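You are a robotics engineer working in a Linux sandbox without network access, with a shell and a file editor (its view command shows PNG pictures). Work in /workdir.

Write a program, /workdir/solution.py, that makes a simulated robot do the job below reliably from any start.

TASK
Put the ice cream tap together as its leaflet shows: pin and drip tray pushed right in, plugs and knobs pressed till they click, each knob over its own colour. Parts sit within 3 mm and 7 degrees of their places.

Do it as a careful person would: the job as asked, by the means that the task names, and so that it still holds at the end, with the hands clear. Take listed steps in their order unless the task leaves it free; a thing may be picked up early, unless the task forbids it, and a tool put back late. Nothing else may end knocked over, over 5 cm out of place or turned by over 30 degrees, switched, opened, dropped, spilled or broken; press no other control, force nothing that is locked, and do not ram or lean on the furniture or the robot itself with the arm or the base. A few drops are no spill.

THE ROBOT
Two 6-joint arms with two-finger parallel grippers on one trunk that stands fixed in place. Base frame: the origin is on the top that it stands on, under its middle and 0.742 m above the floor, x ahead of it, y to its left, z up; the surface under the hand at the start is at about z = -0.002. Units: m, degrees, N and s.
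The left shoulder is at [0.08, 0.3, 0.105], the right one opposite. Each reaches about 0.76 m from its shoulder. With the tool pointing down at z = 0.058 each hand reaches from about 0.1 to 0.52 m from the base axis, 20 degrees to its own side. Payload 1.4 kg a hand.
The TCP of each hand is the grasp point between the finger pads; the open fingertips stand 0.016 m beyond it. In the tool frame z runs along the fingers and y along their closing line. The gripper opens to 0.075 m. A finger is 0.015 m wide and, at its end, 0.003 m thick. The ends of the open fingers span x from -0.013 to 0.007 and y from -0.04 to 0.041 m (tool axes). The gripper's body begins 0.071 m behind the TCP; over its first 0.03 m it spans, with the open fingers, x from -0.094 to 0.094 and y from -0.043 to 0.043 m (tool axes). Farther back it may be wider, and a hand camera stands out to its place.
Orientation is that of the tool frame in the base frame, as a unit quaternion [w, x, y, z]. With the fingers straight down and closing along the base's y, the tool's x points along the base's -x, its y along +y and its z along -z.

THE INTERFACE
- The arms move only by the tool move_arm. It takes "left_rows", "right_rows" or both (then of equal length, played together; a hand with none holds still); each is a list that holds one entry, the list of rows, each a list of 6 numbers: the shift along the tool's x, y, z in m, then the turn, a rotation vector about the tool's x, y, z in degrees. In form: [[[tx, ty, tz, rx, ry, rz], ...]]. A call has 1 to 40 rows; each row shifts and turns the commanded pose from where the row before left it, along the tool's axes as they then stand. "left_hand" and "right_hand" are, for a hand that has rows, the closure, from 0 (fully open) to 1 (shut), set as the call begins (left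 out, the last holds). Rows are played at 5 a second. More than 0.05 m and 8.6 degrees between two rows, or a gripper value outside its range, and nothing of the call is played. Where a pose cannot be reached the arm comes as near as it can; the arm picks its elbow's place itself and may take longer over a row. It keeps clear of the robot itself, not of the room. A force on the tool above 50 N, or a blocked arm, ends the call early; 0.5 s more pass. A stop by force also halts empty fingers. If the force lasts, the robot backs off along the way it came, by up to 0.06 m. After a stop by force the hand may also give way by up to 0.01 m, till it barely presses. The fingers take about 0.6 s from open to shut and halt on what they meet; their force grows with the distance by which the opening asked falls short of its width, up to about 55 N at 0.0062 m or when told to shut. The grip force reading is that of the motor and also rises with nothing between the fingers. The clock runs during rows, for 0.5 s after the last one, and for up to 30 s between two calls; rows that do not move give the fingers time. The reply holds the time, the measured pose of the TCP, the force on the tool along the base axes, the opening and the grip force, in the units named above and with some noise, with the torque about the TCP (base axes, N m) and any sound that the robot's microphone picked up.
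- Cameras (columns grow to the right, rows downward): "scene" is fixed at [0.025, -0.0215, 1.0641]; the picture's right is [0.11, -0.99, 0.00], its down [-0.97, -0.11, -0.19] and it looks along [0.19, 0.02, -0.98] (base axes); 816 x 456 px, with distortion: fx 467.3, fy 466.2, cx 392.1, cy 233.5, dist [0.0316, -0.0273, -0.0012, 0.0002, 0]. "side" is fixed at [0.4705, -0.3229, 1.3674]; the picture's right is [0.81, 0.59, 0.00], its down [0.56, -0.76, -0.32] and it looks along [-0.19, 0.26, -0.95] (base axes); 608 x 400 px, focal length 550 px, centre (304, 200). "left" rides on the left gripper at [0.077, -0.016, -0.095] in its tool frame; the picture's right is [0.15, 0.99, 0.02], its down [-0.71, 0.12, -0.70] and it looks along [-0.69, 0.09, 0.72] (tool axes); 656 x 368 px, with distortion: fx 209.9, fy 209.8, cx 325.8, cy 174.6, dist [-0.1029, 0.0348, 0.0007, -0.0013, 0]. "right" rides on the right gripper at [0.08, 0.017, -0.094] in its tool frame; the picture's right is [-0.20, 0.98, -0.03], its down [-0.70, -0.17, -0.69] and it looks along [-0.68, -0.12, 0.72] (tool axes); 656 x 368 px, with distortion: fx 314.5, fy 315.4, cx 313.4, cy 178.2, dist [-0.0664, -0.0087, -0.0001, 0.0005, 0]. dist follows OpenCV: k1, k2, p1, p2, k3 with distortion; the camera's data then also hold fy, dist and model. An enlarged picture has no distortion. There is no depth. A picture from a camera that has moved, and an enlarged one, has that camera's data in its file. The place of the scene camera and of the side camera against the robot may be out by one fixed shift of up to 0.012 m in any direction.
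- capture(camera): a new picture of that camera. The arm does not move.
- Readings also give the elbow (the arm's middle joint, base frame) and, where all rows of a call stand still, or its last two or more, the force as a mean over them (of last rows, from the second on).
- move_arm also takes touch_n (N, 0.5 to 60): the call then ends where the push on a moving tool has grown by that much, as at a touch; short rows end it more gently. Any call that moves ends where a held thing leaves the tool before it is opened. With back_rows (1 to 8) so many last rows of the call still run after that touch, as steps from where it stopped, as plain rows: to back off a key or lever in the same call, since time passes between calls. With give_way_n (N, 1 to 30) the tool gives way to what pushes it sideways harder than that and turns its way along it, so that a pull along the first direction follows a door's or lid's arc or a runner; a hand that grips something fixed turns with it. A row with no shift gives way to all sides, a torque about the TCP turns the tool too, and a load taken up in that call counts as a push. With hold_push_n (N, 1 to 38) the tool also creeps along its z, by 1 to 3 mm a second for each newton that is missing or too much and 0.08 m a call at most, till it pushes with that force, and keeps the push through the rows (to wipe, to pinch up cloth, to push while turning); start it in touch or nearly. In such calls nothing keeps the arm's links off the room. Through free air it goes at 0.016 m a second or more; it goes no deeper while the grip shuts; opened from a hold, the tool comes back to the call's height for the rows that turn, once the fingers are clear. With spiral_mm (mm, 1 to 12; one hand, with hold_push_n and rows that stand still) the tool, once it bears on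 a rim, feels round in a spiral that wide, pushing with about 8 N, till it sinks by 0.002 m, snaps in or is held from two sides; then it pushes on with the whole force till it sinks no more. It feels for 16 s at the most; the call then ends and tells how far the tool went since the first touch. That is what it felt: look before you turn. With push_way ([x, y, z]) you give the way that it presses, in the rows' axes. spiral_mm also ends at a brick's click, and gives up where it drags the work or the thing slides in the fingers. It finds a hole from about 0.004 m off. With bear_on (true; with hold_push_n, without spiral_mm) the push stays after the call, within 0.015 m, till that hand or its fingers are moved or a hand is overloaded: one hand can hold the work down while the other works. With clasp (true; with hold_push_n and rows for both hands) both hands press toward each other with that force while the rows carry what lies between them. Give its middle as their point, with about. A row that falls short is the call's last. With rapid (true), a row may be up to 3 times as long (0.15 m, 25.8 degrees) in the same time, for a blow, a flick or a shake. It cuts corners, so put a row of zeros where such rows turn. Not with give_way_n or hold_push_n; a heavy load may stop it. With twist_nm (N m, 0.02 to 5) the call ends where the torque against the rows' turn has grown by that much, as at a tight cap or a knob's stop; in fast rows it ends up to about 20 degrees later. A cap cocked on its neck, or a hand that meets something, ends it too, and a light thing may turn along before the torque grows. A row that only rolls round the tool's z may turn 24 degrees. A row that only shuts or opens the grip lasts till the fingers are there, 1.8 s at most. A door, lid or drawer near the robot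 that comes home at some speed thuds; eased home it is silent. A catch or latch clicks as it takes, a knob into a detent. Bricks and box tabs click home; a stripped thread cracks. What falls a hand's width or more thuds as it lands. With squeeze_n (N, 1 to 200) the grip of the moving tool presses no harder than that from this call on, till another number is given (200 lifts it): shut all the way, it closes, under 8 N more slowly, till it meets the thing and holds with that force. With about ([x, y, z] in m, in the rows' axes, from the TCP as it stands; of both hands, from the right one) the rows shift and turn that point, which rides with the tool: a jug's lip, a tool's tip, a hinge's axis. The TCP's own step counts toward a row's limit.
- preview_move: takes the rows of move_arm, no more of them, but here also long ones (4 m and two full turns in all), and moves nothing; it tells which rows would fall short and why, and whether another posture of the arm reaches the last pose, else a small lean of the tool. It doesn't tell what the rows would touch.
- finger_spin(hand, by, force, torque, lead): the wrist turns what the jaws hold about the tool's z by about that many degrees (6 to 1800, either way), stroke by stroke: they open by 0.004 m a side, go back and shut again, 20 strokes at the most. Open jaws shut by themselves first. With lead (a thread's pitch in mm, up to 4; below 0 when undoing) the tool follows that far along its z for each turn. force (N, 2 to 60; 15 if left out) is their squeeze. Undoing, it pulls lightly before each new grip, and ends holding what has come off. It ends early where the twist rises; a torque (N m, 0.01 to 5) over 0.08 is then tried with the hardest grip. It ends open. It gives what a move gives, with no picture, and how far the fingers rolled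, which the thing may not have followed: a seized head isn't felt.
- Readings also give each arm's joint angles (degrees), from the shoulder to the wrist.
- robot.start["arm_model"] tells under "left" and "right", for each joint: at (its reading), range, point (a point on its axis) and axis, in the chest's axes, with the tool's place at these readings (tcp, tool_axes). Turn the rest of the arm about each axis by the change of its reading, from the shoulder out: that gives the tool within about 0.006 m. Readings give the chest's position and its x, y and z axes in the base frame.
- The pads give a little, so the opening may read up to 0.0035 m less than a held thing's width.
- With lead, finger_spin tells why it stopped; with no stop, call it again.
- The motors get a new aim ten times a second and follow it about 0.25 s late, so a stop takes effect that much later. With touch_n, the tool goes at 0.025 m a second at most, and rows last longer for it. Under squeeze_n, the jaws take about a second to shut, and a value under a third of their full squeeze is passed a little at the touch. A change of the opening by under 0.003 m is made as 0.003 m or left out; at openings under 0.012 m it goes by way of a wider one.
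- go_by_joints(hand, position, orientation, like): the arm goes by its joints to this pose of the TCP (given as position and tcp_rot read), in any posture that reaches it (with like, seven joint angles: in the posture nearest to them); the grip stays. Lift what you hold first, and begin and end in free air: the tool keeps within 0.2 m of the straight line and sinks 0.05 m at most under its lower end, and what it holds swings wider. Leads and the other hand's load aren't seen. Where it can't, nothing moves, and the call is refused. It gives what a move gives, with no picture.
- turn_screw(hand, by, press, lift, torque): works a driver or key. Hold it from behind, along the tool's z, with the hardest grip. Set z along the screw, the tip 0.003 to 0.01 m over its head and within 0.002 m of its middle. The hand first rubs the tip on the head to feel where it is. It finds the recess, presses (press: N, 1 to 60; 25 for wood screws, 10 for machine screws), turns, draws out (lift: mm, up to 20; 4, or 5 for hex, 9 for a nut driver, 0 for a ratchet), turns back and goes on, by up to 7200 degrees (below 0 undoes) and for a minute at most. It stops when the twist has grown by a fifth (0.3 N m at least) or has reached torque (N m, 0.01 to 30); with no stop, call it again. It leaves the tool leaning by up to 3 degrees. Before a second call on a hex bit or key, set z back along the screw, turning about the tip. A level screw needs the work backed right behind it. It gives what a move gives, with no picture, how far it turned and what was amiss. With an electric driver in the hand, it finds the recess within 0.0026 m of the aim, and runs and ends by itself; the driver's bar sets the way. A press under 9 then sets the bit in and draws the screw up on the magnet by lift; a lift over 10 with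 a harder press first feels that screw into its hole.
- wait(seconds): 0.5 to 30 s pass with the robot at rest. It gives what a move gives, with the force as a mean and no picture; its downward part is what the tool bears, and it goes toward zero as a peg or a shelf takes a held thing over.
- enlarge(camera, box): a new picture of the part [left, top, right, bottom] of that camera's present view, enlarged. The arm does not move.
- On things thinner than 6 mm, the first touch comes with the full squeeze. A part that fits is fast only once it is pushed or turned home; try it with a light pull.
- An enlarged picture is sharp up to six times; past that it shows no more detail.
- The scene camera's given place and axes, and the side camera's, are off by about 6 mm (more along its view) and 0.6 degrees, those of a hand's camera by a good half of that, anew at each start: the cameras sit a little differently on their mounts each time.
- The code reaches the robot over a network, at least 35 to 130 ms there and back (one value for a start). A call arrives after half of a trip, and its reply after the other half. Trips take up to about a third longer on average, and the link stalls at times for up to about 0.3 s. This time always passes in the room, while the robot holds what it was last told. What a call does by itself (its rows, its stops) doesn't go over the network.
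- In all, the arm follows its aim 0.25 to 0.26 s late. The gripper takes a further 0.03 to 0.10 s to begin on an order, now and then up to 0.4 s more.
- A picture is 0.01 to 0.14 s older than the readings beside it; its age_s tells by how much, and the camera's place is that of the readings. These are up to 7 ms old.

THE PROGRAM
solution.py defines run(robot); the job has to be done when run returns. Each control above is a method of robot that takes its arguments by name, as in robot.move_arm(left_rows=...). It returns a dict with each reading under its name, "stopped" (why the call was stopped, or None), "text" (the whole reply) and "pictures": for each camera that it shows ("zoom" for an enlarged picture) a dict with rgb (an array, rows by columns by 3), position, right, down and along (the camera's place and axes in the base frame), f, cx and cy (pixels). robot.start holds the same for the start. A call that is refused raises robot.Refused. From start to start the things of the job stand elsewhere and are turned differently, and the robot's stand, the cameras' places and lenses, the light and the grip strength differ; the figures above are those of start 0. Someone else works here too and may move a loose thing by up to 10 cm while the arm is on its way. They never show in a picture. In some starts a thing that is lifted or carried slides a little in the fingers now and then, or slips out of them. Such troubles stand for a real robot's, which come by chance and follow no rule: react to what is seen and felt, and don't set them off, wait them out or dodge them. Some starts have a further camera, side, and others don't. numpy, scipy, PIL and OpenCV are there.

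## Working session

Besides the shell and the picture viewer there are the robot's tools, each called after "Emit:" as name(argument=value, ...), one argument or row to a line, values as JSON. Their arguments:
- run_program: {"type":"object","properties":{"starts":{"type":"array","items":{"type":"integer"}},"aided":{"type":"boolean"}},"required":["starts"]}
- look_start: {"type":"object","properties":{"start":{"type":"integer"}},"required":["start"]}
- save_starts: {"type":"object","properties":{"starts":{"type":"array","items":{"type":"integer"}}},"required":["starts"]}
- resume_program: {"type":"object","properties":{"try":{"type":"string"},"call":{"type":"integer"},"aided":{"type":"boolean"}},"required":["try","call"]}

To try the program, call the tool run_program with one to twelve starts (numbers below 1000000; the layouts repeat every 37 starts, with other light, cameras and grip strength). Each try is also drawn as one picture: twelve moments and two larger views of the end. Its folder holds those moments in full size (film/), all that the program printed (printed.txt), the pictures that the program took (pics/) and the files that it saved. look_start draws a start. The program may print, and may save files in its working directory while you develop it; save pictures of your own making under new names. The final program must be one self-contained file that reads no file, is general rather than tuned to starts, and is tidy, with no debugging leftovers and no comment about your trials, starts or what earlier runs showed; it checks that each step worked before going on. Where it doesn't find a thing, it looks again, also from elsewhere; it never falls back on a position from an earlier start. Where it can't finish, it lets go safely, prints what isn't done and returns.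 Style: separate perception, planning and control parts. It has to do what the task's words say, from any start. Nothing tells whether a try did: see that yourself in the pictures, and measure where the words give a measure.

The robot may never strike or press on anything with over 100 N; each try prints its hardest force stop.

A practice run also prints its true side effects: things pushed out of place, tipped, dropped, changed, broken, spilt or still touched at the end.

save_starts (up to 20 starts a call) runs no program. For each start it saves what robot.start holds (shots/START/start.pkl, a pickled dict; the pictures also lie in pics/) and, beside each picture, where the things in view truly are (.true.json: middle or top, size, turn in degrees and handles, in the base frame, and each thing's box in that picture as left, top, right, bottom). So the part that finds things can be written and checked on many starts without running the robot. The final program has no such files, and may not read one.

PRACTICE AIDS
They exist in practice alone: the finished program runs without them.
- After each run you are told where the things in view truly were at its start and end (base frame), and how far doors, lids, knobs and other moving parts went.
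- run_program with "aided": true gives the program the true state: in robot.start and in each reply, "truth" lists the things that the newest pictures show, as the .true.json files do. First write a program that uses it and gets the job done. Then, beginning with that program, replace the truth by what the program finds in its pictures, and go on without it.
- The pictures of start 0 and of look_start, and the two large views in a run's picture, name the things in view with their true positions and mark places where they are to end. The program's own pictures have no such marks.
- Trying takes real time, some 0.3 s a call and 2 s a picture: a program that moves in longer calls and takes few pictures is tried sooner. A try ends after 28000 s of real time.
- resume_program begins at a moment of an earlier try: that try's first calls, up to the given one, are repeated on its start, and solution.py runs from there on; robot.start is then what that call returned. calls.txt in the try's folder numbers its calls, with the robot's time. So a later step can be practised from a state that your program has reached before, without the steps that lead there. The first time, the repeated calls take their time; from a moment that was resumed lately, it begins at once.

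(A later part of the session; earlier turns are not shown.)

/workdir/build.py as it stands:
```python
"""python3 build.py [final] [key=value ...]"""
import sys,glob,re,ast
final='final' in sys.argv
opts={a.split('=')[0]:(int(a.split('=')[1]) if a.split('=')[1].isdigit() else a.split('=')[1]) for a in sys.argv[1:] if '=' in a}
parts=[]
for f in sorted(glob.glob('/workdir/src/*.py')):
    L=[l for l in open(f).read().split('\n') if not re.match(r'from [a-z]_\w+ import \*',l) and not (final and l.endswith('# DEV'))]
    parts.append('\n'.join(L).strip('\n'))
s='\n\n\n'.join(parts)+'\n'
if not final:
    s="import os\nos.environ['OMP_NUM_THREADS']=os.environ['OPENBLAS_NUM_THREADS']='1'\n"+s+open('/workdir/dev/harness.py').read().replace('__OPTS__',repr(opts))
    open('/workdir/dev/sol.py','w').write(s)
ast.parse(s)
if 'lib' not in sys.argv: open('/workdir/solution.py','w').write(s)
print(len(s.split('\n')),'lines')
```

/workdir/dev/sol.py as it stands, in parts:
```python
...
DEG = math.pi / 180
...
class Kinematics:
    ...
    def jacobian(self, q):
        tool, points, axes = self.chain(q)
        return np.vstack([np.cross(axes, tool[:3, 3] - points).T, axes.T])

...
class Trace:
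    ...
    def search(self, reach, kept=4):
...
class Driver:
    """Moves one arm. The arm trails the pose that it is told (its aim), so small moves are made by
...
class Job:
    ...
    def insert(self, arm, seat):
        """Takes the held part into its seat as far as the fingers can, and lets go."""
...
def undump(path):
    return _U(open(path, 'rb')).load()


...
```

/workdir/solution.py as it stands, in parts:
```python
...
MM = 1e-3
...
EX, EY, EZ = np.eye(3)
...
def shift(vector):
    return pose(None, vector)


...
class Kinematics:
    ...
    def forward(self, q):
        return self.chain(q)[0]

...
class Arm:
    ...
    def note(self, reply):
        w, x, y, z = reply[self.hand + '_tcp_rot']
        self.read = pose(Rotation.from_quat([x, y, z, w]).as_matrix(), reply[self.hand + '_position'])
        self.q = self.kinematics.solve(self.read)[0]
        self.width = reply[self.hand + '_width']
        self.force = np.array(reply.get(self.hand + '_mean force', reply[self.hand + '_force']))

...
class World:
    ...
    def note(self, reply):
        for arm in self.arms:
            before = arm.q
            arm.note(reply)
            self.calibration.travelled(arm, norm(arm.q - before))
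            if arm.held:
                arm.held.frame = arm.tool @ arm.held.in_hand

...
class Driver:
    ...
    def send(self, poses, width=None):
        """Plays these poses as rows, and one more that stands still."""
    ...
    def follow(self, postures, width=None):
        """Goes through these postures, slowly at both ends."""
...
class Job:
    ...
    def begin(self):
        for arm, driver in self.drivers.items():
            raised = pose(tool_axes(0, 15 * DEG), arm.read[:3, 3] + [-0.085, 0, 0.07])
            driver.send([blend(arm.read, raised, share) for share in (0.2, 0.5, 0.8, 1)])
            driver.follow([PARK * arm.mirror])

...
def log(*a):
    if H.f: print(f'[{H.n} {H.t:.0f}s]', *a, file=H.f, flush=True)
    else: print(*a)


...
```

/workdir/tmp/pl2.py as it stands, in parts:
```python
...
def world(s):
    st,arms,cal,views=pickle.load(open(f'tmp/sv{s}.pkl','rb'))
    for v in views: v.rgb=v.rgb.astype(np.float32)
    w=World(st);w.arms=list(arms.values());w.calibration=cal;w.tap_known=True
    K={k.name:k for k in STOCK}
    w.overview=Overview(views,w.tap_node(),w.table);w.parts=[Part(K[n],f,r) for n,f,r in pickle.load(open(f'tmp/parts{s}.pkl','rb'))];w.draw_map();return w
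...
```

View /workdir/tmp/m.png

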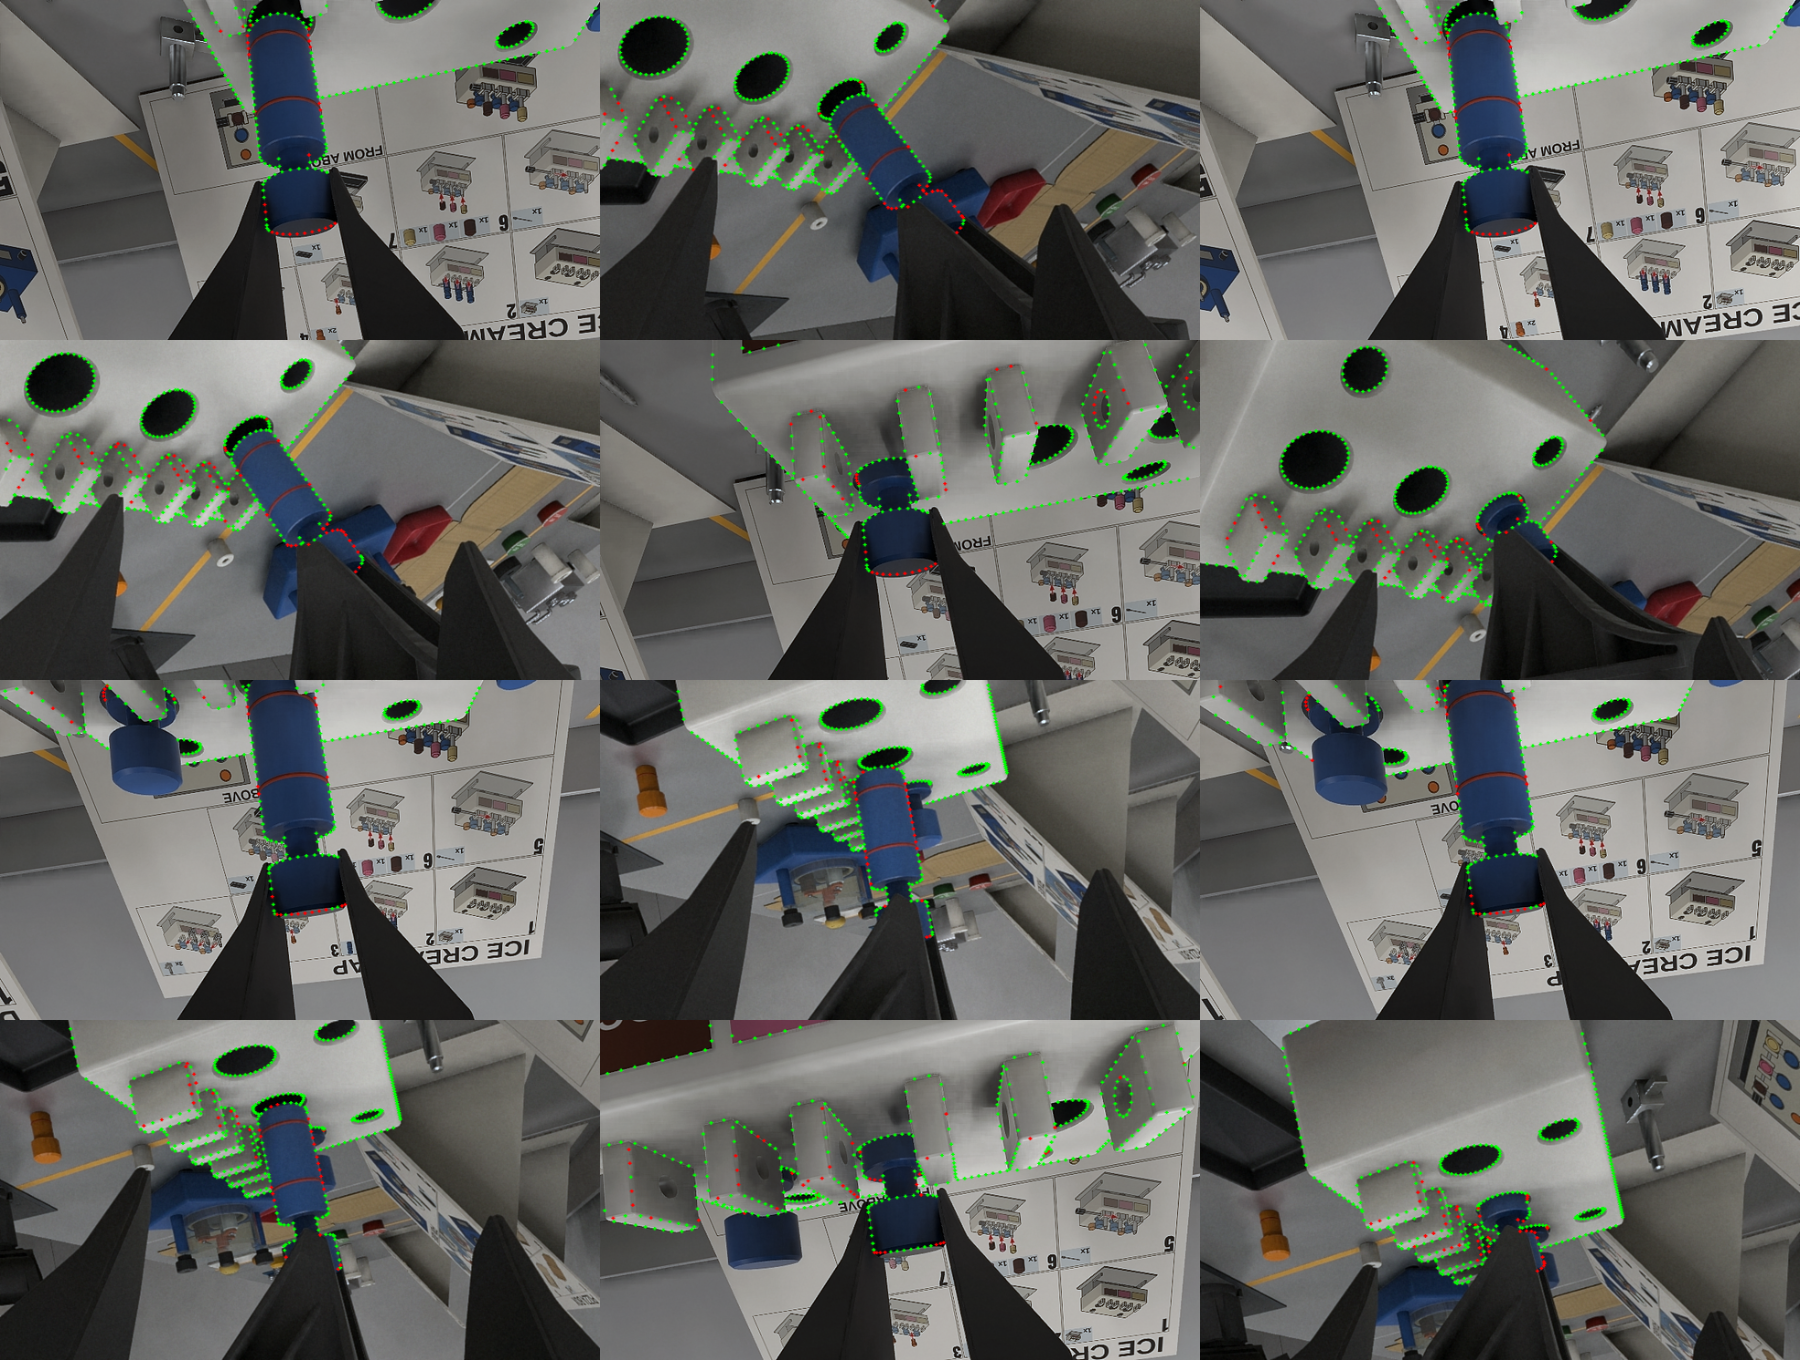

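```bash
cd /workdir && sed -n '156p' runs/010_start0/dbg/calls.txt | cut -c1-1200; cat > tmp/j.py <<'EOF'
import sys,re,json;sys.path.insert(0,'/workdir/dev')
from sol import *
d='/workdir/runs/010_start0/dbg/'
job=undump(d+'0056_ck.pkl');arm=job.world.arms[1];K=arm.kinematics
C={}
for l in open(d+'calls.txt'):
    n=int(l.split()[0])
    g=lambda k:np.array(json.loads(re.search(k+r': (\[[^\]]*\])',l).group(1)))
    try: C[n]=np.r_[g('right_force'),g('right_torque')]
    except: pass
for r in np.loadtxt(d+'joints.txt'):
    n=int(r[0])
    if r[1] and (140<=n<=176 or 202<=n<=218):
        a,q=r[2:8],r[8:14];tau=-K.jacobian(q*DEG).T@C[n]
        print(n,q[:4].round(1),'lag',(a-q).round(2),'tau/K',(tau/Driver.STIFFNESS/DEG).round(2))
EOF
python3 tmp/j.py
```

```text
156 move_arm t: 294.2 | left_position: [0.3835, 0.1974, 0.2113] | left_tcp_rot: [0.31, 0.726, 0.588, -0.176] | left_force: [-2.4, 0.0, -1.6] | left_torque: [0.07, -0.02, 0.07] | left_width: 0.0749 | left_finger_force: 0.2 | left_joint angles: [5.1, 3.5, 0.0, 85.0, 78.9, 49.8, -92.3] | left_elbow: [0.096, 0.2972, 0.3692] | right_position: [0.3851, 0.0187, 0.1694] | right_tcp_rot: [0.336, -0.066, 0.939, 0.033] | right_force: [1.9, 3.4, 0.7] | right_torque: [-0.01, 0.02, 0.01] | right_width: 0.0245 | right_finger_force: 55.1 | right_joint angles: [50.2, 19.6, 0.0, 76.3, 52.1, 114.4, 35.0] | right_elbow: [0.1291, -0.2171, 0.3538] | right joints allow a turn about the tool's z of: [80.0, -160.0] | chest position: [-0.0001, 0.0, 0.105] | chest axes: [[1.0, 0.0, 0.0], [0.0, 1.0, 0.0], [0.0, 0.0, 1.0]]
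140 [ 51.4  18.  -17.2  55.3] lag [-0.24 -0.27 -0.74 -0.1   0.11  0.55] tau/K [-0.04 -0.04  0.11  1.01  0.1   0.3 ]
141 [ 50.3  18.5 -18.6  56.1] lag [-0.1   0.67 -1.36  0.57  0.    0.58] tau/K [ 0.21 -0.65 -1.13 -6.25  0.28  0.9 ]
142 [ 50.4  19.9 -19.8  57.2] lag [-0.05  0.19 -0.79  0.12  0.02  0.44] tau/K [ 0.54 -0.68 -1.04 -5.33  1.08  0.91]
143 [ 50.4  19.9 -19.8  57.2] lag [ 0.02 -0.27 -0.22 -0.35  0.04  0.31] tau/K [-0.13 -0.28 -0.38 -1.81 -0.73 -0.07]
144 [ 50.5  19.9 -19.9  57.2] lag [ 0.02 -0.76  0.41 -0.88  0.1   0.12] tau/K [-0.06 -0.36 -0.38 -1.46 -0.26  0.11]
145 [ 50.5  19.8 -19.1  56.6] lag [ 0.01 -1.12  0.32 -0.74  0.08 -0.09] tau/K [-0.04  0.28  0.74  4.79  0.03 -0.66]
146 [ 50.3  19.6 -19.1  56.7] lag [ 0.14 -1.24  0.24 -0.71 -0.13 -0.07] tau/K [-0.48  0.15  0.93  6.8  -1.28 -1.26]
149 [ 50.4  19.6 -19.2  57. ] lag [-0.12 -0.92 -0.44 -0.38  0.44  0.02] tau/K [ 0.39 -1.16 -1.52 -6.95  0.33  0.54]
150 [ 50.3  19.6 -19.4  56.9] lag [-0.31 -0.7  -0.26 -0.52  0.48  0.09] tau/K [-0.12 -1.01 -1.01 -3.5  -0.93  0.22]
151 [ 50.2  19.6 -19.4  56.8] lag [-0.39 -0.47  0.   -0.64  0.39  0.25] tau/K [-0.15 -0.04  0.04  0.49 -0.2  -0.24]
152 [ 50.   19.6 -19.2  56.4] lag [-0.25 -0.23  0.25 -0.55  0.08  0.36] tau/K [-0.11 -0.09 -0.2  -1.17 -0.39 -0.15]
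153 [ 50.1  19.7 -18.9  56.4] lag [-0.18 -0.19  0.55 -0.71 -0.19  0.32] tau/K [-0.16  0.23  0.56  3.56 -0.22 -0.3 ]
154 [ 50.1  19.6 -16.8  54.8] lag [-0.17 -0.27 -0.13 -0.2  -0.15  0.21] tau/K [-0.12  0.33  0.79  4.76 -0.1  -0.21]
155 [ 50.2  19.6 -15.7  53.9] lag [-0.21 -0.71  0.7  -0.98 -0.09  0.14] tau/K [-0.07  0.32  0.54  2.61 -0.03 -0.17]
156 [ 50.2  19.6 -13.8  52.1] lag [-0.23 -1.34  0.9  -1.17 -0.04  0.02] tau/K [-0.37  0.03  0.66  5.07 -1.12 -0.71]
157 [ 50.1  18.8 -11.8  50.5] lag [-0.14 -1.32  0.52 -0.9   0.01  0.13] tau/K [-0.06  0.    0.79  6.13 -0.26 -0.7 ]
158 [ 50.1  18.8 -11.3  49.9] lag [-0.06 -1.4   0.84 -1.23 -0.11  0.29] tau/K [-0.4  -0.06  0.66  5.22 -1.16 -0.59]
159 [50.2 18.2 -9.1 47.9] lag [-0.04 -0.96  0.24 -0.7  -0.13  0.17] tau/K [-0.2   0.02  0.68  5.02 -0.59 -0.63]
160 [50.2 18.1 -7.9 46.9] lag [-0.01 -0.55 -0.3  -0.28 -0.24  0.12] tau/K [-0.13  0.05  0.6   4.24 -0.54 -0.74]
161 [50.2 18.3 -7.9 46.8] lag [ 0.04 -0.32  0.27 -0.87 -0.24 -0.01] tau/K [ 0.07  0.12  0.27  1.42  0.39 -0.03]
162 [50.2 18.2 -6.7 45.5] lag [ 0.02 -0.01  0.4  -0.94 -0.26 -0.06] tau/K [-0.51 -0.18 -0.13 -0.3  -1.62 -0.26]
163 [50.2 18.2 -5.8 44.8] lag [ 0.01  0.29 -0.51 -0.13 -0.26 -0.13] tau/K [-0.25  0.05  0.11  0.45 -0.63 -0.08]
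164 [50.3 18.2 -5.8 44.8] lag [-0.07  0.57 -0.98  0.26 -0.25 -0.16] tau/K [ 0.32 -0.41 -0.74 -3.69  0.58  0.48]
165 [50.3 18.2 -5.9 44.9] lag [ 0.11 -1.23  0.32 -0.81 -0.11 -0.1 ] tau/K [-0.2  -0.3   0.28  3.32 -0.81 -0.64]
168 [50.2 18.1 -6.2 45.2] lag [ 0.23 -1.13 -0.66  0.12 -0.17  0.01] tau/K [-0.11 -0.28  0.16  2.54 -0.41 -0.48]
169 [50.4 18.1 -8.4 47.4] lag [ 0.15 -0.95 -0.76  0.18 -0.14 -0.03] tau/K [ 0.07 -0.72 -0.48 -0.44 -0.37 -0.15]
170 [ 50.4  18.2 -10.2  49. ] lag [ 0.09 -0.78 -0.41 -0.12 -0.22 -0.06] tau/K [ 0.28 -0.77 -0.89 -3.36  0.22  0.29]
171 [ 50.3  18.1 -10.8  49.6] lag [ 0.09 -0.41 -0.9   0.34 -0.25  0.01] tau/K [ 0.61 -0.7  -0.79 -2.79  1.24  0.14]
172 [ 50.3  18.2 -13.1  51.6] lag [ 0.06  0.03 -0.55  0.06 -0.23 -0.02] tau/K [ 0.24 -0.61 -0.97 -4.52  0.31  0.39]
173 [ 50.3  18.5 -14.1  52.4] lag [ 0.02  0.33 -0.72  0.26 -0.24  0.01] tau/K [ 0.19 -0.52 -1.13 -6.5   0.21  0.72]
174 [ 50.3  19.  -15.6  53.8] lag [ 0.    0.35 -0.97  0.49 -0.23 -0.01] tau/K [ 0.08 -0.59 -1.06 -5.52 -0.26  0.54]
175 [ 50.2  19.2 -17.3  55.2] lag [ 0.08  0.44 -1.11  0.61 -0.31  0.18] tau/K [-0.01 -0.75 -1.16 -5.79 -0.72  0.31]
176 [ 50.3  19.4 -18.9  57. ] lag [ 0.08  0.58 -1.34  0.29 -0.24  0.2 ] tau/K [ 0.07 -0.4  -0.84 -4.81 -0.17  0.41]
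202 [ 49.9  19.8 -19.7  57.3] lag [-0.15  0.18 -0.38 -0.16 -0.4   0.29] tau/K [ 0.12 -0.6  -0.53 -1.37 -0.09  0.22]
203 [ 50.   19.9 -19.6  57.1] lag [-0.14 -0.1   0.46 -0.93 -0.31  0.25] tau/K [-0.36  0.25  0.47  2.6  -0.99 -0.29]
204 [ 50.   19.7 -18.7  56.5] lag [-0.18 -0.3   0.76 -1.39 -0.22  0.25] tau/K [ 0.01  0.21  0.25  0.92  0.17 -0.1 ]
205 [ 50.   19.6 -16.7  54.6] lag [-0.18 -0.53  0.09 -0.76 -0.22  0.26] tau/K [-0.03  0.09  0.53  3.74 -0.11 -0.22]
206 [ 50.   19.7 -16.6  54.6] lag [-0.12 -0.99  0.16 -0.85 -0.22  0.17] tau/K [-0.17 -0.19  0.12  1.92 -0.59 -0.2 ]
207 [ 50.   19.4 -16.1  54.1] lag [-0.13 -1.35  0.75 -1.29 -0.11  0.1 ] tau/K [-0.31  0.29  0.83  5.35 -0.78 -0.59]
208 [ 50.   18.7 -14.1  52.5] lag [-0.15 -1.14  0.47 -1.08 -0.15  0.07] tau/K [-0.13  0.02  0.65  4.97 -0.29 -0.33]
209 [ 50.   18.6 -12.9  51.3] lag [-0.13 -0.98  0.31 -0.93 -0.21  0.07] tau/K [ 0.    0.02  0.67  5.   -0.07 -0.45]
210 [ 50.   18.4 -11.2  49.9] lag [-0.07 -0.76 -0.19 -0.54 -0.28 -0.03] tau/K [-0.21  0.28  0.66  3.7  -0.53 -0.35]
211 [ 50.   18.3 -11.   49.6] lag [-0.03 -0.61  0.31 -0.95 -0.27  0.01] tau/K [-0.24  0.15  0.45  2.87 -0.76 -0.88]
212 [50.  18.4 -9.  47.8] lag [ 0.01 -0.55 -0.14 -0.51 -0.27  0.02] tau/K [-0.01 -0.08  0.31  2.4  -0.12 -0.34]
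213 [50.1 18.4 -8.1 46.9] lag [ 0.02 -0.62 -0.06 -0.55 -0.34  0.06] tau/K [-0.02 -0.42 -0.41 -1.15 -0.55  0.03]
214 [50.  18.4 -7.1 45.9] lag [ 0.07 -0.74  0.17 -0.69 -0.44  0.14] tau/K [-0.43  0.27  0.57  3.07 -1.21 -0.71]
215 [50.1 18.3 -5.6 44.5] lag [ 0.09 -0.77  0.04 -0.63 -0.43  0.19] tau/K [-0.1   0.09  0.44  2.85 -0.52 -0.49]
216 [50.1 18.3 -5.4 44.4] lag [ 0.09 -0.81  0.13 -0.8  -0.41  0.23] tau/K [-0.21  0.46  0.94  5.01 -0.56 -0.59]
217 [50.1 18.3 -5.5 44.5] lag [ 0.08 -0.86  0.24 -0.98 -0.37  0.25] tau/K [-0.55 -0.16  0.27  2.53 -1.88 -0.53]
218 [50.1 18.3 -5.4 44.5] lag [-0.15  0.22 -0.79  0.31 -0.38  0.23] tau/K [ 0.11 -0.17  0.01  0.78  0.02  0.06]
```

```bash
cd /workdir && python3 build.py && cat >> solution.py <<'EOF'

def _run(robot):
    job = Job(robot); w = job.world; arm = w.arms[1]; d = job.drivers[arm]
    job.begin()
    d.follow([np.array([50, 15, -35, 70, 20, 35]) * DEG])
    def rep(tag):
        log(tag, (arm.q / DEG).round(2), 'lag', ((d.aimed - arm.q) / DEG).round(2), 'xyz', ((d.aim - arm.read)[:3, 3] / MM).round(1), arm.force)
    rep('start')
    for k in range(3):
        w.note(robot.wait(seconds=0.5)); rep('wait')
    for sign in (-1, 1):
        for k in range(10):
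            d.send([shift(EZ * sign * 4 * MM) @ d.aim]); rep('step%d' % sign)
            if k in (4, 7):
                for j in range(2):
                    w.note(robot.wait(seconds=0.5)); rep('   wait')
                for j in range(2):
                    d.send([d.aim]); rep('   zero')
    for sign in (-1, 1):
        for k in range(16):
            d.send([shift(EZ * sign * 1 * MM) @ d.aim]); rep('fine%d' % sign)
    for j in (1, 2, 3):
        for sign in (-1, 1):
            for k in range(7):
                d.send([arm.kinematics.forward(d.aimed + np.eye(6)[j] * sign * 0.6 * DEG)]); rep('J%d %d' % (j + 1, sign))
EOF
```

```text
2434 lines
```

Emit:
run_program(
  starts=[0],
)

```text
start 0: the program ran to its end; ended at 136 s after 118 calls; force stops 0; side effects: none; picture: runs/011_start0/film.png
truly, at the start (base frame, m): draw valve middle [0.157, 0.192, 0.041], turned -23.0 degrees; draw lever middle [0.191, 0.241, 0.03], turned 77.0 degrees; draw valve middle [0.434, 0.16, 0.041], turned 148.0 degrees; draw lever middle [0.126, -0.024, 0.03], turned -4.0 degrees; draw valve middle [0.331, -0.132, 0.041], turned 38.0 degrees; draw lever middle [0.505, -0.099, 0.03], turned -20.0 degrees; pivot pin middle [0.385, -0.19, 0.005], turned -172.0 degrees; drip tray middle [0.228, 0.001, 0.008], turned -73.0 degrees; lever knob middle [0.44, 0.299, 0.015], turned 136.0 degrees; lever knob middle [0.286, 0.232, 0.011], turned 29.0 degrees; lever knob middle [0.248, 0.164, 0.011], turned 163.0 degrees; bleed plug middle [0.197, -0.158, 0.017], turned 73.0 degrees; bleed plug middle [0.37, 0.171, 0.008], turned -67.0 degrees; spindle nut middle [0.287, 0.335, 0.009], turned 130.0 degrees; sump filter middle [0.356, 0.428, 0.026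], turned 149.0 degrees; pump roller middle [0.301, -0.432, 0.055], turned 138.0 degrees
truly, at the end (base frame, m): draw valve middle [0.157, 0.192, 0.041], turned -23.0 degrees; draw lever middle [0.191, 0.241, 0.03], turned 77.0 degrees; draw valve middle [0.434, 0.16, 0.041], turned 148.0 degrees; draw lever middle [0.126, -0.024, 0.03], turned -4.0 degrees; draw valve middle [0.331, -0.132, 0.041], turned 38.0 degrees; draw lever middle [0.505, -0.099, 0.03], turned -20.0 degrees; pivot pin middle [0.385, -0.19, 0.005], turned -172.0 degrees; drip tray middle [0.228, 0.001, 0.008], turned -73.0 degrees; lever knob middle [0.44, 0.299, 0.015], turned 136.0 degrees; lever knob middle [0.286, 0.232, 0.011], turned 29.0 degrees; lever knob middle [0.248, 0.164, 0.011], turned 163.0 degrees; bleed plug middle [0.197, -0.158, 0.017], turned 73.0 degrees; bleed plug middle [0.37, 0.171, 0.008], turned -67.0 degrees; ice cream tap middle [0.371, 0.017, 0.065], turned -79.0 degrees; rinse jet middle [0.296, 0.419, 0.007], turned 143.0 degrees; spindle nut middle [0.287, 0.335, 0.009], turned 130.0 degrees
```

```bash
cd /workdir && sed 's/  */ /g' runs/011_start0/dbg/log.txt | cut -d']' -f2- | cut -c1-140
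```

```text
 start [ 49.58 15.04 -35.23 70.37 19.67 34.41] lag [ 0.42 -0.04 0.23 -0.37 0.33 0.59] xyz [-3.1 2.8 0.3] [ 0.9 -0.3 0.8]
 wait [ 49.58 15.02 -35.18 70.34 19.67 34.41] lag [ 0.42 -0.02 0.18 -0.34 0.33 0.59] xyz [-3.1 2.8 0.4] [-0.38 -1.46 -1.06]
 wait [ 49.58 15.02 -35.18 70.34 19.67 34.41] lag [ 0.42 -0.02 0.18 -0.34 0.33 0.59] xyz [-3.1 2.8 0.4] [-0.55 -1.52 -1.47]
 wait [ 49.58 15.02 -35.18 70.34 19.67 34.41] lag [ 0.42 -0.02 0.18 -0.34 0.33 0.59] xyz [-3.1 2.8 0.4] [-0.16 -1.38 -1.41]
 step-1 [ 49.6 15.01 -34.11 69.76 19.6 34.46] lag [ 0.4 -0.72 1.12 -1.07 0.4 0.54] xyz [-3.7 2.1 1.3] [1.7 1.3 2.8]
 step-1 [ 49.59 14.85 -32.22 68.51 19.64 34.42] lag [ 0.41 -1.22 1.15 -1.08 0.36 0.58] xyz [-4.8 0.8 4.5] [1.4 2.1 2.1]
 step-1 [ 49.74 13.99 -30.05 67.07 19.68 34.46] lag [ 0.26 -0.96 0.83 -0.87 0.32 0.54] xyz [-3.4 0.6 4.1] [2.8 1.7 2.7]
 step-1 [ 49.77 13.76 -28.87 66.28 19.6 34.58] lag [ 0.23 -1.31 1.41 -1.27 0.4 0.42] xyz [-3.7 0.1 3.9] [2.3 1.9 1.9]
 step-1 [ 49.78 12.87 -26.67 64.77 19.62 34.61] lag [ 0.22 -0.96 0.92 -0.93 0.38 0.39] xyz [-3.2 0.5 3.6] [2. 1.4 2.3]
 wait [ 49.78 12.87 -26.67 64.77 19.62 34.61] lag [ 0.22 -0.96 0.92 -0.93 0.38 0.39] xyz [-3.2 0.5 3.6] [2.47 1.92 2.89]
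 wait [ 49.78 12.87 -26.67 64.77 19.62 34.61] lag [ 0.22 -0.96 0.92 -0.93 0.38 0.39] xyz [-3.2 0.5 3.6] [2.31 2.06 2.98]
 zero [ 49.78 12.87 -26.67 64.77 19.62 34.61] lag [ 0.22 -0.96 0.92 -0.93 0.38 0.39] xyz [-3.2 0.5 3.6] [2.52 1.61 3.01]
 zero [ 49.78 12.87 -26.67 64.77 19.62 34.61] lag [ 0.22 -0.96 0.92 -0.93 0.38 0.39] xyz [-3.2 0.5 3.6] [2.5 2.13 3.06]
 step-1 [ 49.77 12.4 -25.03 63.61 19.63 34.6 ] lag [ 0.23 -0.99 0.93 -0.91 0.37 0.4 ] xyz [-3.4 0.4 3.7] [3.2 2.5 4. ]
 step-1 [ 49.87 11.99 -23.4 62.44 19.64 34.69] lag [ 0.13 -1.06 0.89 -0.85 0.36 0.31] xyz [-2.9 -0.3 4.2] [3. 1.1 2.6]
 step-1 [ 49.89 11.47 -21.93 61.48 19.63 34.71] lag [ 0.11 -0.98 0.96 -0.99 0.37 0.29] xyz [-2.4 0.1 3.5] [2.4 1.7 2.6]
 wait [ 49.89 11.47 -21.93 61.48 19.63 34.71] lag [ 0.11 -0.98 0.96 -0.99 0.37 0.29] xyz [-2.4 0.1 3.5] [2.38 2.32 2.64]
 wait [ 49.89 11.47 -21.93 61.48 19.63 34.71] lag [ 0.11 -0.98 0.96 -0.99 0.37 0.29] xyz [-2.4 0.1 3.5] [2.35 2.05 2.66]
 zero [ 49.89 11.47 -21.93 61.48 19.63 34.71] lag [ 0.11 -0.98 0.96 -0.99 0.37 0.29] xyz [-2.4 0.1 3.5] [2.57 2.17 3.03]
 zero [ 49.89 11.47 -21.93 61.48 19.63 34.71] lag [ 0.11 -0.98 0.96 -0.99 0.37 0.29] xyz [-2.4 0.1 3.5] [2.52 1.92 2.85]
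 step-1 [ 49.91 11.04 -20.41 60.39 19.61 34.73] lag [ 0.09 -0.98 0.94 -0.98 0.39 0.27] xyz [-2.3 0. 3.5] [2.1 1.7 2.5]
 step-1 [ 49.87 10.81 -19.2 59.42 19.64 34.69] lag [ 0.13 -1.14 1.19 -1.07 0.36 0.31] xyz [-2.9 -0.3 3.3] [2.6 1.7 2.9]
 step1 [ 49.84 10.88 -19.33 59.6 19.71 34.69] lag [ 0.16 -0.82 -0.14 -0.19 0.29 0.31] xyz [-2.8 -0.1 7.3] [-0.1 -0.3 -1.2]
 step1 [ 49.87 10.94 -20.82 60.39 19.66 34.78] lag [ 0.13 -0.46 -0.15 0.1 0.34 0.22] xyz [-2.7 -0.2 4.3] [-1.4 -0.6 -2.5]
 step1 [ 49.81 11.06 -22.28 61.57 19.75 34.64] lag [ 0.19 -0.13 -0.24 0.02 0.25 0.36] xyz [-2. 1. 2.7] [-0.7 -1. -2.9]
 step1 [ 49.8 11.13 -23.85 62.63 19.7 34.67] lag [ 0.2 0.27 -0.26 0.07 0.3 0.33] xyz [-1.5 1.9 0. ] [-2.3 -2.5 -2.3]
 step1 [ 49.78 11.95 -25.98 63.95 19.71 34.65] lag [ 0.22 -0.04 0.23 -0.11 0.29 0.35] xyz [-2.3 1.2 -0.4] [-2. -1.9 -3.3]
 wait [ 49.78 11.97 -26.03 63.98 19.71 34.65] lag [ 0.22 -0.05 0.27 -0.14 0.29 0.35] xyz [-2.3 1.2 -0.5] [-1.98 -2.33 -3.05]
 wait [ 49.78 11.97 -26.03 63.98 19.71 34.65] lag [ 0.22 -0.05 0.27 -0.14 0.29 0.35] xyz [-2.3 1.2 -0.5] [-2.04 -2.39 -2.68]
 zero [ 49.78 11.97 -26.03 63.98 19.71 34.65] lag [ 0.22 -0.05 0.27 -0.14 0.29 0.35] xyz [-2.3 1.2 -0.5] [-2.37 -2.2 -3.17]
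 zero [ 49.78 11.97 -26.03 63.98 19.71 34.65] lag [ 0.22 -0.05 0.27 -0.14 0.29 0.35] xyz [-2.3 1.2 -0.5] [-1.97 -2.26 -3.41]
 step1 [ 49.8 12.51 -27.77 65.34 19.7 34.64] lag [ 0.2 -0.06 0.31 -0.33 0.3 0.36] xyz [-1.8 1.6 -0.3] [-1.6 -2.3 -3.2]
 step1 [ 49.84 13.08 -29.59 66.41 19.67 34.7 ] lag [ 0.16 -0.06 0.36 -0.21 0.33 0.3 ] xyz [-1.9 1.1 -0.8] [-2.5 -2.4 -3.7]
 step1 [ 49.84 13.55 -31.11 67.46 19.67 34.7 ] lag [ 0.16 0.09 0.04 -0.04 0.33 0.3 ] xyz [-1.7 1.3 -0.3] [-2.3 -3. -4.2]
 wait [ 49.84 13.55 -31.11 67.46 19.67 34.7 ] lag [ 0.16 0.09 0.04 -0.04 0.33 0.3 ] xyz [-1.7 1.3 -0.3] [-1.76 -2.71 -3.18]
 wait [ 49.84 13.55 -31.11 67.46 19.67 34.7 ] lag [ 0.16 0.09 0.04 -0.04 0.33 0.3 ] xyz [-1.7 1.3 -0.3] [-2. -2.82 -3.28]
 zero [ 49.84 13.55 -31.11 67.46 19.67 34.7 ] lag [ 0.16 0.09 0.04 -0.04 0.33 0.3 ] xyz [-1.7 1.3 -0.3] [-1.99 -2.61 -3.55]
 zero [ 49.84 13.55 -31.11 67.46 19.67 34.7 ] lag [ 0.16 0.09 0.04 -0.04 0.33 0.3 ] xyz [-1.7 1.3 -0.3] [-2.07 -2.67 -3.49]
 step1 [ 49.83 14.3 -32.99 68.6 19.68 34.69] lag [ 0.17 -0. 0. 0.09 0.32 0.31] xyz [-2.2 0.8 0.3] [-2.4 -3.4 -3.3]
 step1 [ 49.78 14.84 -34.87 69.95 19.71 34.66] lag [ 0.22 0.16 -0.13 0.05 0.29 0.34] xyz [-1.9 1.6 0. ] [-1.9 -2.4 -4.3]
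 fine-1 [ 49.8 14.83 -34.85 69.94 19.7 34.67] lag [ 0.2 -0.01 0.36 -0.27 0.3 0.33] xyz [-1.8 1.6 -1. ] [-2. -1.2 -2.8]
 fine-1 [ 49.82 14.84 -34.9 69.97 19.69 34.69] lag [ 0.18 -0.2 0.92 -0.63 0.31 0.31] xyz [-1.7 1.5 -2.1] [0.5 0.4 0.7]
 fine-1 [ 49.82 14.88 -34.83 69.94 19.76 34.7 ] lag [ 0.18 -0.41 1.35 -0.93 0.24 0.3 ] xyz [-1.6 1.3 -2.6] [0.6 1. 2.3]
 fine-1 [ 49.77 14.84 -34.62 69.99 19.78 34.63] lag [ 0.23 -0.54 1.63 -1.29 0.22 0.37] xyz [-1.6 1.9 -2.6] [0.4 0.7 1.2]
 fine-1 [ 49.81 14.88 -33.75 69.58 19.73 34.58] lag [ 0.19 -0.75 1.25 -1.2 0.27 0.42] xyz [-1.9 1.3 0.9] [2.4 2. 1.9]
 fine-1 [ 49.77 14.8 -32.94 69.19 19.7 34.62] lag [ 0.23 -0.84 0.92 -1.14 0.3 0.38] xyz [-2.3 1.3 3.2] [1.6 1.8 1.8]
 fine-1 [ 49.8 14.74 -32.48 68.79 19.68 34.64] lag [ 0.2 -0.94 0.94 -1.05 0.32 0.36] xyz [-2.6 0.7 3.6] [2.3 1.2 2.2]
 fine-1 [ 49.8 14.74 -32.48 68.79 19.68 34.64] lag [ 0.2 -1.1 1.42 -1.36 0.32 0.36] xyz [-2.6 0.7 2.6] [2.1 2.2 2.8]
 fine-1 [ 49.84 14.45 -31.74 68.32 19.66 34.67] lag [ 0.16 -0.97 1.14 -1.2 0.34 0.33] xyz [-2.3 0.7 3. ] [2.7 1.8 2.2]
 fine-1 [ 49.82 14.37 -31.39 68.06 19.67 34.66] lag [ 0.18 -1.04 1.25 -1.25 0.33 0.34] xyz [-2.5 0.6 2.9] [3. 2.5 3.4]
 fine-1 [ 49.82 14.23 -30.78 67.7 19.72 34.68] lag [ 0.18 -1.06 1.1 -1.2 0.28 0.32] xyz [-2.4 0.5 3.7] [2.9 2.2 3.2]
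 fine-1 [ 49.81 13.88 -30. 67.08 19.75 34.69] lag [ 0.19 -0.85 0.77 -0.88 0.25 0.31] xyz [-2.4 0.5 3.5] [2.8 2. 3.5]
 fine-1 [ 49.82 13.7 -29.4 66.74 19.82 34.7 ] lag [ 0.18 -0.82 0.62 -0.84 0.18 0.3 ] xyz [-2.1 0.5 4. ] [2.3 2.4 3.1]
 fine-1 [ 49.83 13.71 -29.32 66.76 19.72 34.68] lag [ 0.17 -0.97 0.98 -1.16 0.28 0.32] xyz [-2.2 0.7 3.7] [2.4 1.6 1.2]
 fine-1 [ 49.81 13.45 -28.85 66.53 19.75 34.66] lag [ 0.19 -0.85 0.96 -1.22 0.25 0.34] xyz [-1.8 1.2 3.1] [1.1 1.2 2.1]
 fine-1 [ 49.8 13.33 -28.39 66.19 19.76 34.65] lag [ 0.2 -0.88 0.94 -1.18 0.24 0.35] xyz [-2. 1.1 3.3] [1.4 1.5 3.2]
 fine1 [ 49.8 13.33 -28.39 66.19 19.76 34.65] lag [ 0.2 -0.74 0.5 -0.89 0.24 0.35] xyz [-2. 1.1 4.3] [1.4 0.5 1.9]
 fine1 [ 49.8 13.33 -28.39 66.19 19.76 34.65] lag [ 0.2 -0.6 0.06 -0.59 0.24 0.35] xyz [-2. 1.1 5.3] [ 0.2 0.3 -1.4]
 fine1 [ 49.84 13.23 -28.33 66.06 19.73 34.72] lag [ 0.16 -0.35 -0.44 -0.16 0.27 0.28] xyz [-1.8 0.9 5.7] [-1.4 -1.6 -3.3]
 fine1 [ 49.84 13.31 -29.07 66.3 19.71 34.64] lag [ 0.16 -0.28 -0.15 -0.1 0.29 0.36] xyz [-2.1 0.7 3.5] [-1.2 -1.3 -2.5]
 fine1 [ 49.75 13.33 -29.65 66.61 19.86 34.64] lag [ 0.25 -0.15 -0.02 -0.11 0.14 0.36] xyz [-2.1 1.1 1.7] [-2. -2.1 -2.2]
 fine1 [ 49.83 13.39 -30.36 67.14 19.79 34.57] lag [ 0.17 -0.06 0.23 -0.33 0.21 0.43] xyz [-1.3 1.5 0.2] [-0.6 -1.8 -3. ]
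 fine1 [ 49.83 13.39 -30.36 67.14 19.79 34.57] lag [ 0.17 0.09 -0.23 -0.03 0.21 0.43] xyz [-1.3 1.5 1.2] [-1.4 -1.9 -3.3]
 fine1 [ 49.85 13.67 -31.59 67.98 19.67 34.68] lag [ 0.15 -0.03 0.52 -0.55 0.33 0.32] xyz [-1.1 1.9 -1.2] [-2.4 -2.8 -3.8]
 fine1 [ 49.84 13.57 -31.38 67.82 19.79 34.6 ] lag [ 0.16 0.23 -0.16 -0.08 0.21 0.4 ] xyz [-0.9 1.9 -0.1] [-1.2 -2.3 -4.2]
 fine1 [ 49.82 13.84 -32.07 68.25 19.79 34.59] lag [ 0.18 0.12 0.06 -0.2 0.21 0.41] xyz [-1.1 1.8 -0.4] [-2.2 -3. -4.1]
 fine1 [ 49.87 13.88 -32.47 68.49 19.66 34.72] lag [ 0.13 0.24 -0.03 -0.12 0.34 0.28] xyz [-1. 1.9 -0.8] [-2.1 -2.7 -2.6]
 fine1 [ 49.83 14.12 -32.91 68.7 19.68 34.7 ] lag [ 0.17 0.18 -0.07 -0.01 0.32 0.3 ] xyz [-1.5 1.6 -0.3] [-2.2 -2.2 -3.3]
 fine1 [ 49.8 14.15 -33.36 69.13 19.7 34.67] lag [ 0.2 0.32 -0.12 -0.12 0.3 0.33] xyz [-1.1 2.4 -0.8] [-3. -2.2 -3. ]
 fine1 [ 49.8 14.39 -33.78 69.31 19.7 34.67] lag [ 0.2 0.25 -0.2 0.03 0.3 0.33] xyz [-1.5 1.9 -0.2] [-2.5 -1.9 -2.1]
 fine1 [ 49.82 14.55 -34.24 69.6 19.68 34.69] lag [ 0.18 0.27 -0.25 0.07 0.32 0.31] xyz [-1.4 1.8 -0.1] [-2.6 -1.5 -3.7]
 fine1 [ 49.81 15.11 -35.45 70.42 19.69 34.65] lag [ 0.19 -0.11 0.45 -0.42 0.31 0.35] xyz [-1.7 1.6 -0.5] [-2.1 -2.6 -4.1]
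 J2 -1 [ 49.79 14.95 -35.21 70.16 19.82 34.83] lag [ 0.21 -0.55 0.21 -0.16 0.18 0.17] xyz [-2.9 -0.2 3.1] [ 0.5 -1.5 -0.2]
 J2 -1 [ 49.89 14.38 -34.9 69.92 19.66 35.07] lag [ 0.11 -0.58 -0.1 0.08 0.34 -0.07] xyz [-3. -1.1 4.7] [1.9 0.7 1.1]
 J2 -1 [ 49.77 14.02 -35.15 70.14 20.07 34.89] lag [ 0.23 -0.82 0.15 -0.14 -0.07 0.11] xyz [-3. -1.3 5. ] [2.5 2.7 3.4]
 J2 -1 [ 49.81 13.19 -35.08 70.17 19.93 34.98] lag [ 0.19 -0.59 0.08 -0.17 0.07 0.02] xyz [-2.5 -0.6 4. ] [1.7 0.9 2. ]
 J2 -1 [ 49.79 12.63 -35.15 70.18 19.91 35.02] lag [ 0.21 -0.63 0.15 -0.18 0.09 -0.02] xyz [-2.8 -0.7 3.8] [2. 0.8 3.1]
 J2 -1 [ 49.8 12.29 -35.37 70.56 19.96 34.94] lag [ 0.2 -0.89 0.37 -0.56 0.04 0.06] xyz [-2.6 -0.7 5.1] [1.8 1.1 2.5]
 J2 -1 [ 49.78 11.75 -35.18 70.45 19.88 35.08] lag [ 0.22 -0.95 0.18 -0.45 0.12 -0.08] xyz [-3.2 -1. 6.3] [0.6 1.2 0.5]
 J2 1 [ 49.77 11.68 -35.03 70.2 19.94 34.98] lag [ 0.23 -0.28 0.03 -0.2 0.06 0.02] xyz [-1.9 0.5 2.2] [2. 1.5 3.3]
 J2 1 [ 49.78 11.7 -35. 70.15 19.94 34.99] lag [ 0.22 0.3 -0. -0.15 0.06 0.01] xyz [-0.5 2.1 -1.6] [0. 0.2 0.2]
 J2 1 [ 49.71 12.06 -34.98 70.15 19.97 34.88] lag [ 0.29 0.54 -0.02 -0.15 0.03 0.12] xyz [-0.3 3.1 -3.1] [-1.1 -1.4 -1.3]
 J2 1 [ 49.78 12.96 -34.9 70.11 19.9 34.93] lag [ 0.22 0.24 -0.1 -0.11 0.1 0.07] xyz [-0.8 1.9 -0.6] [-1.9 -1.4 -2.6]
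 J2 1 [ 49.82 13.58 -35.16 70.22 19.91 34.93] lag [ 0.18 0.22 0.16 -0.22 0.09 0.07] xyz [-0.5 1.8 -1.8] [-0.6 -1.4 -0.8]
 J2 1 [ 49.85 13.64 -34.84 69.89 19.78 35.02] lag [ 0.15 0.76 -0.16 0.11 0.22 -0.02] xyz [ 0.1 2.7 -4.3] [0.6 0.1 2.3]
 J2 1 [ 49.96 14.28 -34.58 69.79 19.88 35.08] lag [ 0.04 0.72 -0.42 0.21 0.12 -0.08] xyz [ 0.9 1.9 -2.9] [0.5 0.5 1.3]
 J3 -1 [ 49.87 14.65 -34.94 69.97 19.94 34.98] lag [ 0.13 0.35 -0.66 0.03 0.06 0.02] xyz [0.1 1.8 1.3] [-2. -2.6 -3.4]
 J3 -1 [ 49.87 14.67 -35.39 70.04 19.96 35.03] lag [ 0.13 0.33 -0.81 -0.04 0.04 -0.03] xyz [0.3 2. 2.4] [-1.5 -1.6 -2.8]
 J3 -1 [ 49.86 14.63 -36.08 69.8 19.98 35.03] lag [ 0.14 0.37 -0.72 0.2 0.02 -0.03] xyz [-0.2 1.5 1.1] [-1.3 -1.9 -3.1]
 J3 -1 [ 49.84 14.72 -36.41 69.85 20.01 35.04] lag [ 0.16 0.28 -0.99 0.15 -0.01 -0.04] xyz [-0.2 1.5 3.4] [-0.5 -2.5 -3.2]
 J3 -1 [ 49.8 14.93 -37.94 70.2 20.05 35.01] lag [ 0.2 0.07 -0.06 -0.2 -0.05 -0.01] xyz [-0.5 1.4 0.3] [ 0.9 -0.1 0.5]
 J3 -1 [ 49.86 14.99 -38.19 70.13 20. 34.95] lag [ 0.14 0.01 -0.41 -0.13 0. 0.05] xyz [-0.5 1.1 2.6] [-0.5 0.1 -0.2]
 J3 -1 [ 49.89 14.88 -38.73 70.06 19.86 35.02] lag [ 0.11 0.12 -0.47 -0.06 0.14 -0.02] xyz [-0.5 1.2 2.1] [-0.4 -1.8 -1.7]
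 J3 1 [ 49.81 14.97 -38.29 69.91 20.05 34.97] lag [ 0.19 0.03 -0.31 0.09 -0.05 0.03] xyz [-1.1 0.7 1.3] [-1.5 -1.6 -2.6]
 J3 1 [ 49.86 14.95 -38.23 70.11 19.88 35.05] lag [ 0.14 0.05 0.23 -0.11 0.12 -0.05] xyz [-0.9 0.9 -1.3] [-0.4 -0.9 0.1]
 J3 1 [ 49.88 14.95 -37.21 70. 19.82 34.93] lag [ 0.12 0.05 -0.19 0. 0.18 0.07] xyz [-1.1 0.9 1. ] [2.2 2.3 2.9]
 J3 1 [ 49.9 15. -36.98 69.99 19.86 34.94] lag [ 0.1 -0. 0.18 0.01 0.14 0.06] xyz [-1.2 0.4 -0.9] [ 0. -0.1 0.3]
 J3 1 [ 49.91 14.94 -36.02 69.94 19.93 34.98] lag [ 0.09 0.06 -0.18 0.06 0.07 0.02] xyz [-0.7 0.5 0.5] [3.4 2.4 3.1]
 J3 1 [ 49.93 14.97 -36.06 70.05 19.82 34.97] lag [ 0.07 0.03 0.46 -0.05 0.18 0.03] xyz [-1. 0.3 -2.5] [ 0.2 -0.8 -0.5]
 J3 1 [ 49.86 14.9 -35.21 69.83 19.79 34.94] lag [0.14 0.1 0.21 0.17 0.21 0.06] xyz [-1.7 0.4 -2. ] [0.5 1. 0.7]
 J4 -1 [ 49.92 14.92 -35.23 69.82 19.76 34.99] lag [ 0.08 0.08 0.23 -0.42 0.24 0.01] xyz [-0.2 1.7 -0.8] [-0.2 0.2 -0.4]
 J4 -1 [ 49.87 14.97 -35.36 69.25 19.96 34.95] lag [ 0.13 0.03 0.36 -0.45 0.04 0.05] xyz [-0.1 1.5 -1.2] [0.8 1.5 1.3]
 J4 -1 [ 49.94 14.95 -34.61 68.27 19.83 35.02] lag [ 0.06 0.05 -0.39 -0.07 0.17 -0.02] xyz [-0.4 0.9 2.2] [ 0.2 -0.7 0.7]
 J4 -1 [ 49.85 14.94 -34.92 68.16 19.89 34.88] lag [ 0.15 0.06 -0.08 -0.56 0.11 0.12] xyz [0.1 2.3 1.4] [-2.5 -2.8 -3.5]
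 J4 -1 [ 49.91 14.96 -34.98 67.63 19.89 35. ] lag [ 0.09 0.04 -0.02 -0.63 0.11 0. ] xyz [0.6 2.1 1.3] [ 0.1 -0.8 0. ]
 J4 -1 [ 49.93 14.98 -35.05 67.59 19.8 35. ] lag [ 0.07 0.02 0.05 -1.19 0.2 0. ] xyz [1.5 3.4 2.4] [-2.1 -2.2 -2.6]
 J4 -1 [ 49.85 14.91 -34.9 66.49 19.94 34.99] lag [ 0.15 0.09 -0.1 -0.69 0.06 0.01] xyz [0.6 2.6 1.5] [-1.6 -1.2 -1. ]
 J4 1 [ 49.84 14.99 -35.03 66.55 19.95 34.98] lag [ 0.16 0.01 0.03 -0.15 0.05 0.02] xyz [-0.9 1. 0.1] [-0.1 -0.3 -0.2]
 J4 1 [ 49.86 14.89 -34.85 66.89 19.99 34.96] lag [ 0.14 0.11 -0.15 0.11 0.01 0.04] xyz [-0.8 0.6 -0.1] [-1.7 -1.7 -1.9]
 J4 1 [ 49.94 14.99 -35.12 67.51 19.83 34.92] lag [0.06 0.01 0.12 0.09 0.17 0.08] xyz [-1.1 0.1 -0.7] [ 0.1 -0.4 -0.7]
 J4 1 [ 49.9 14.93 -34.89 67.59 19.94 34.87] lag [ 0.1 0.07 -0.11 0.61 0.06 0.13] xyz [-2. -0.8 -1. ] [1.5 1.7 1.4]
 J4 1 [ 49.95 14.96 -34.93 68.68 19.94 34.93] lag [ 0.05 0.04 -0.07 0.12 0.06 0.07] xyz [-0.6 0.1 -0. ] [-2.1 -1.6 -2.6]
 J4 1 [ 49.92 15.02 -35.02 68.88 19.96 34.88] lag [ 0.08 -0.02 0.02 0.52 0.04 0.12] xyz [-1.8 -1. -1. ] [ 0.3 -0.5 1.4]
 J4 1 [ 49.88 14.83 -34.62 69.56 20.04 34.89] lag [ 0.12 0.17 -0.38 0.44 -0.04 0.11] xyz [-1. 0. 0.1] [-1.3 -2.1 -1.6]
 END real 79 cpu 1 pics 0
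```

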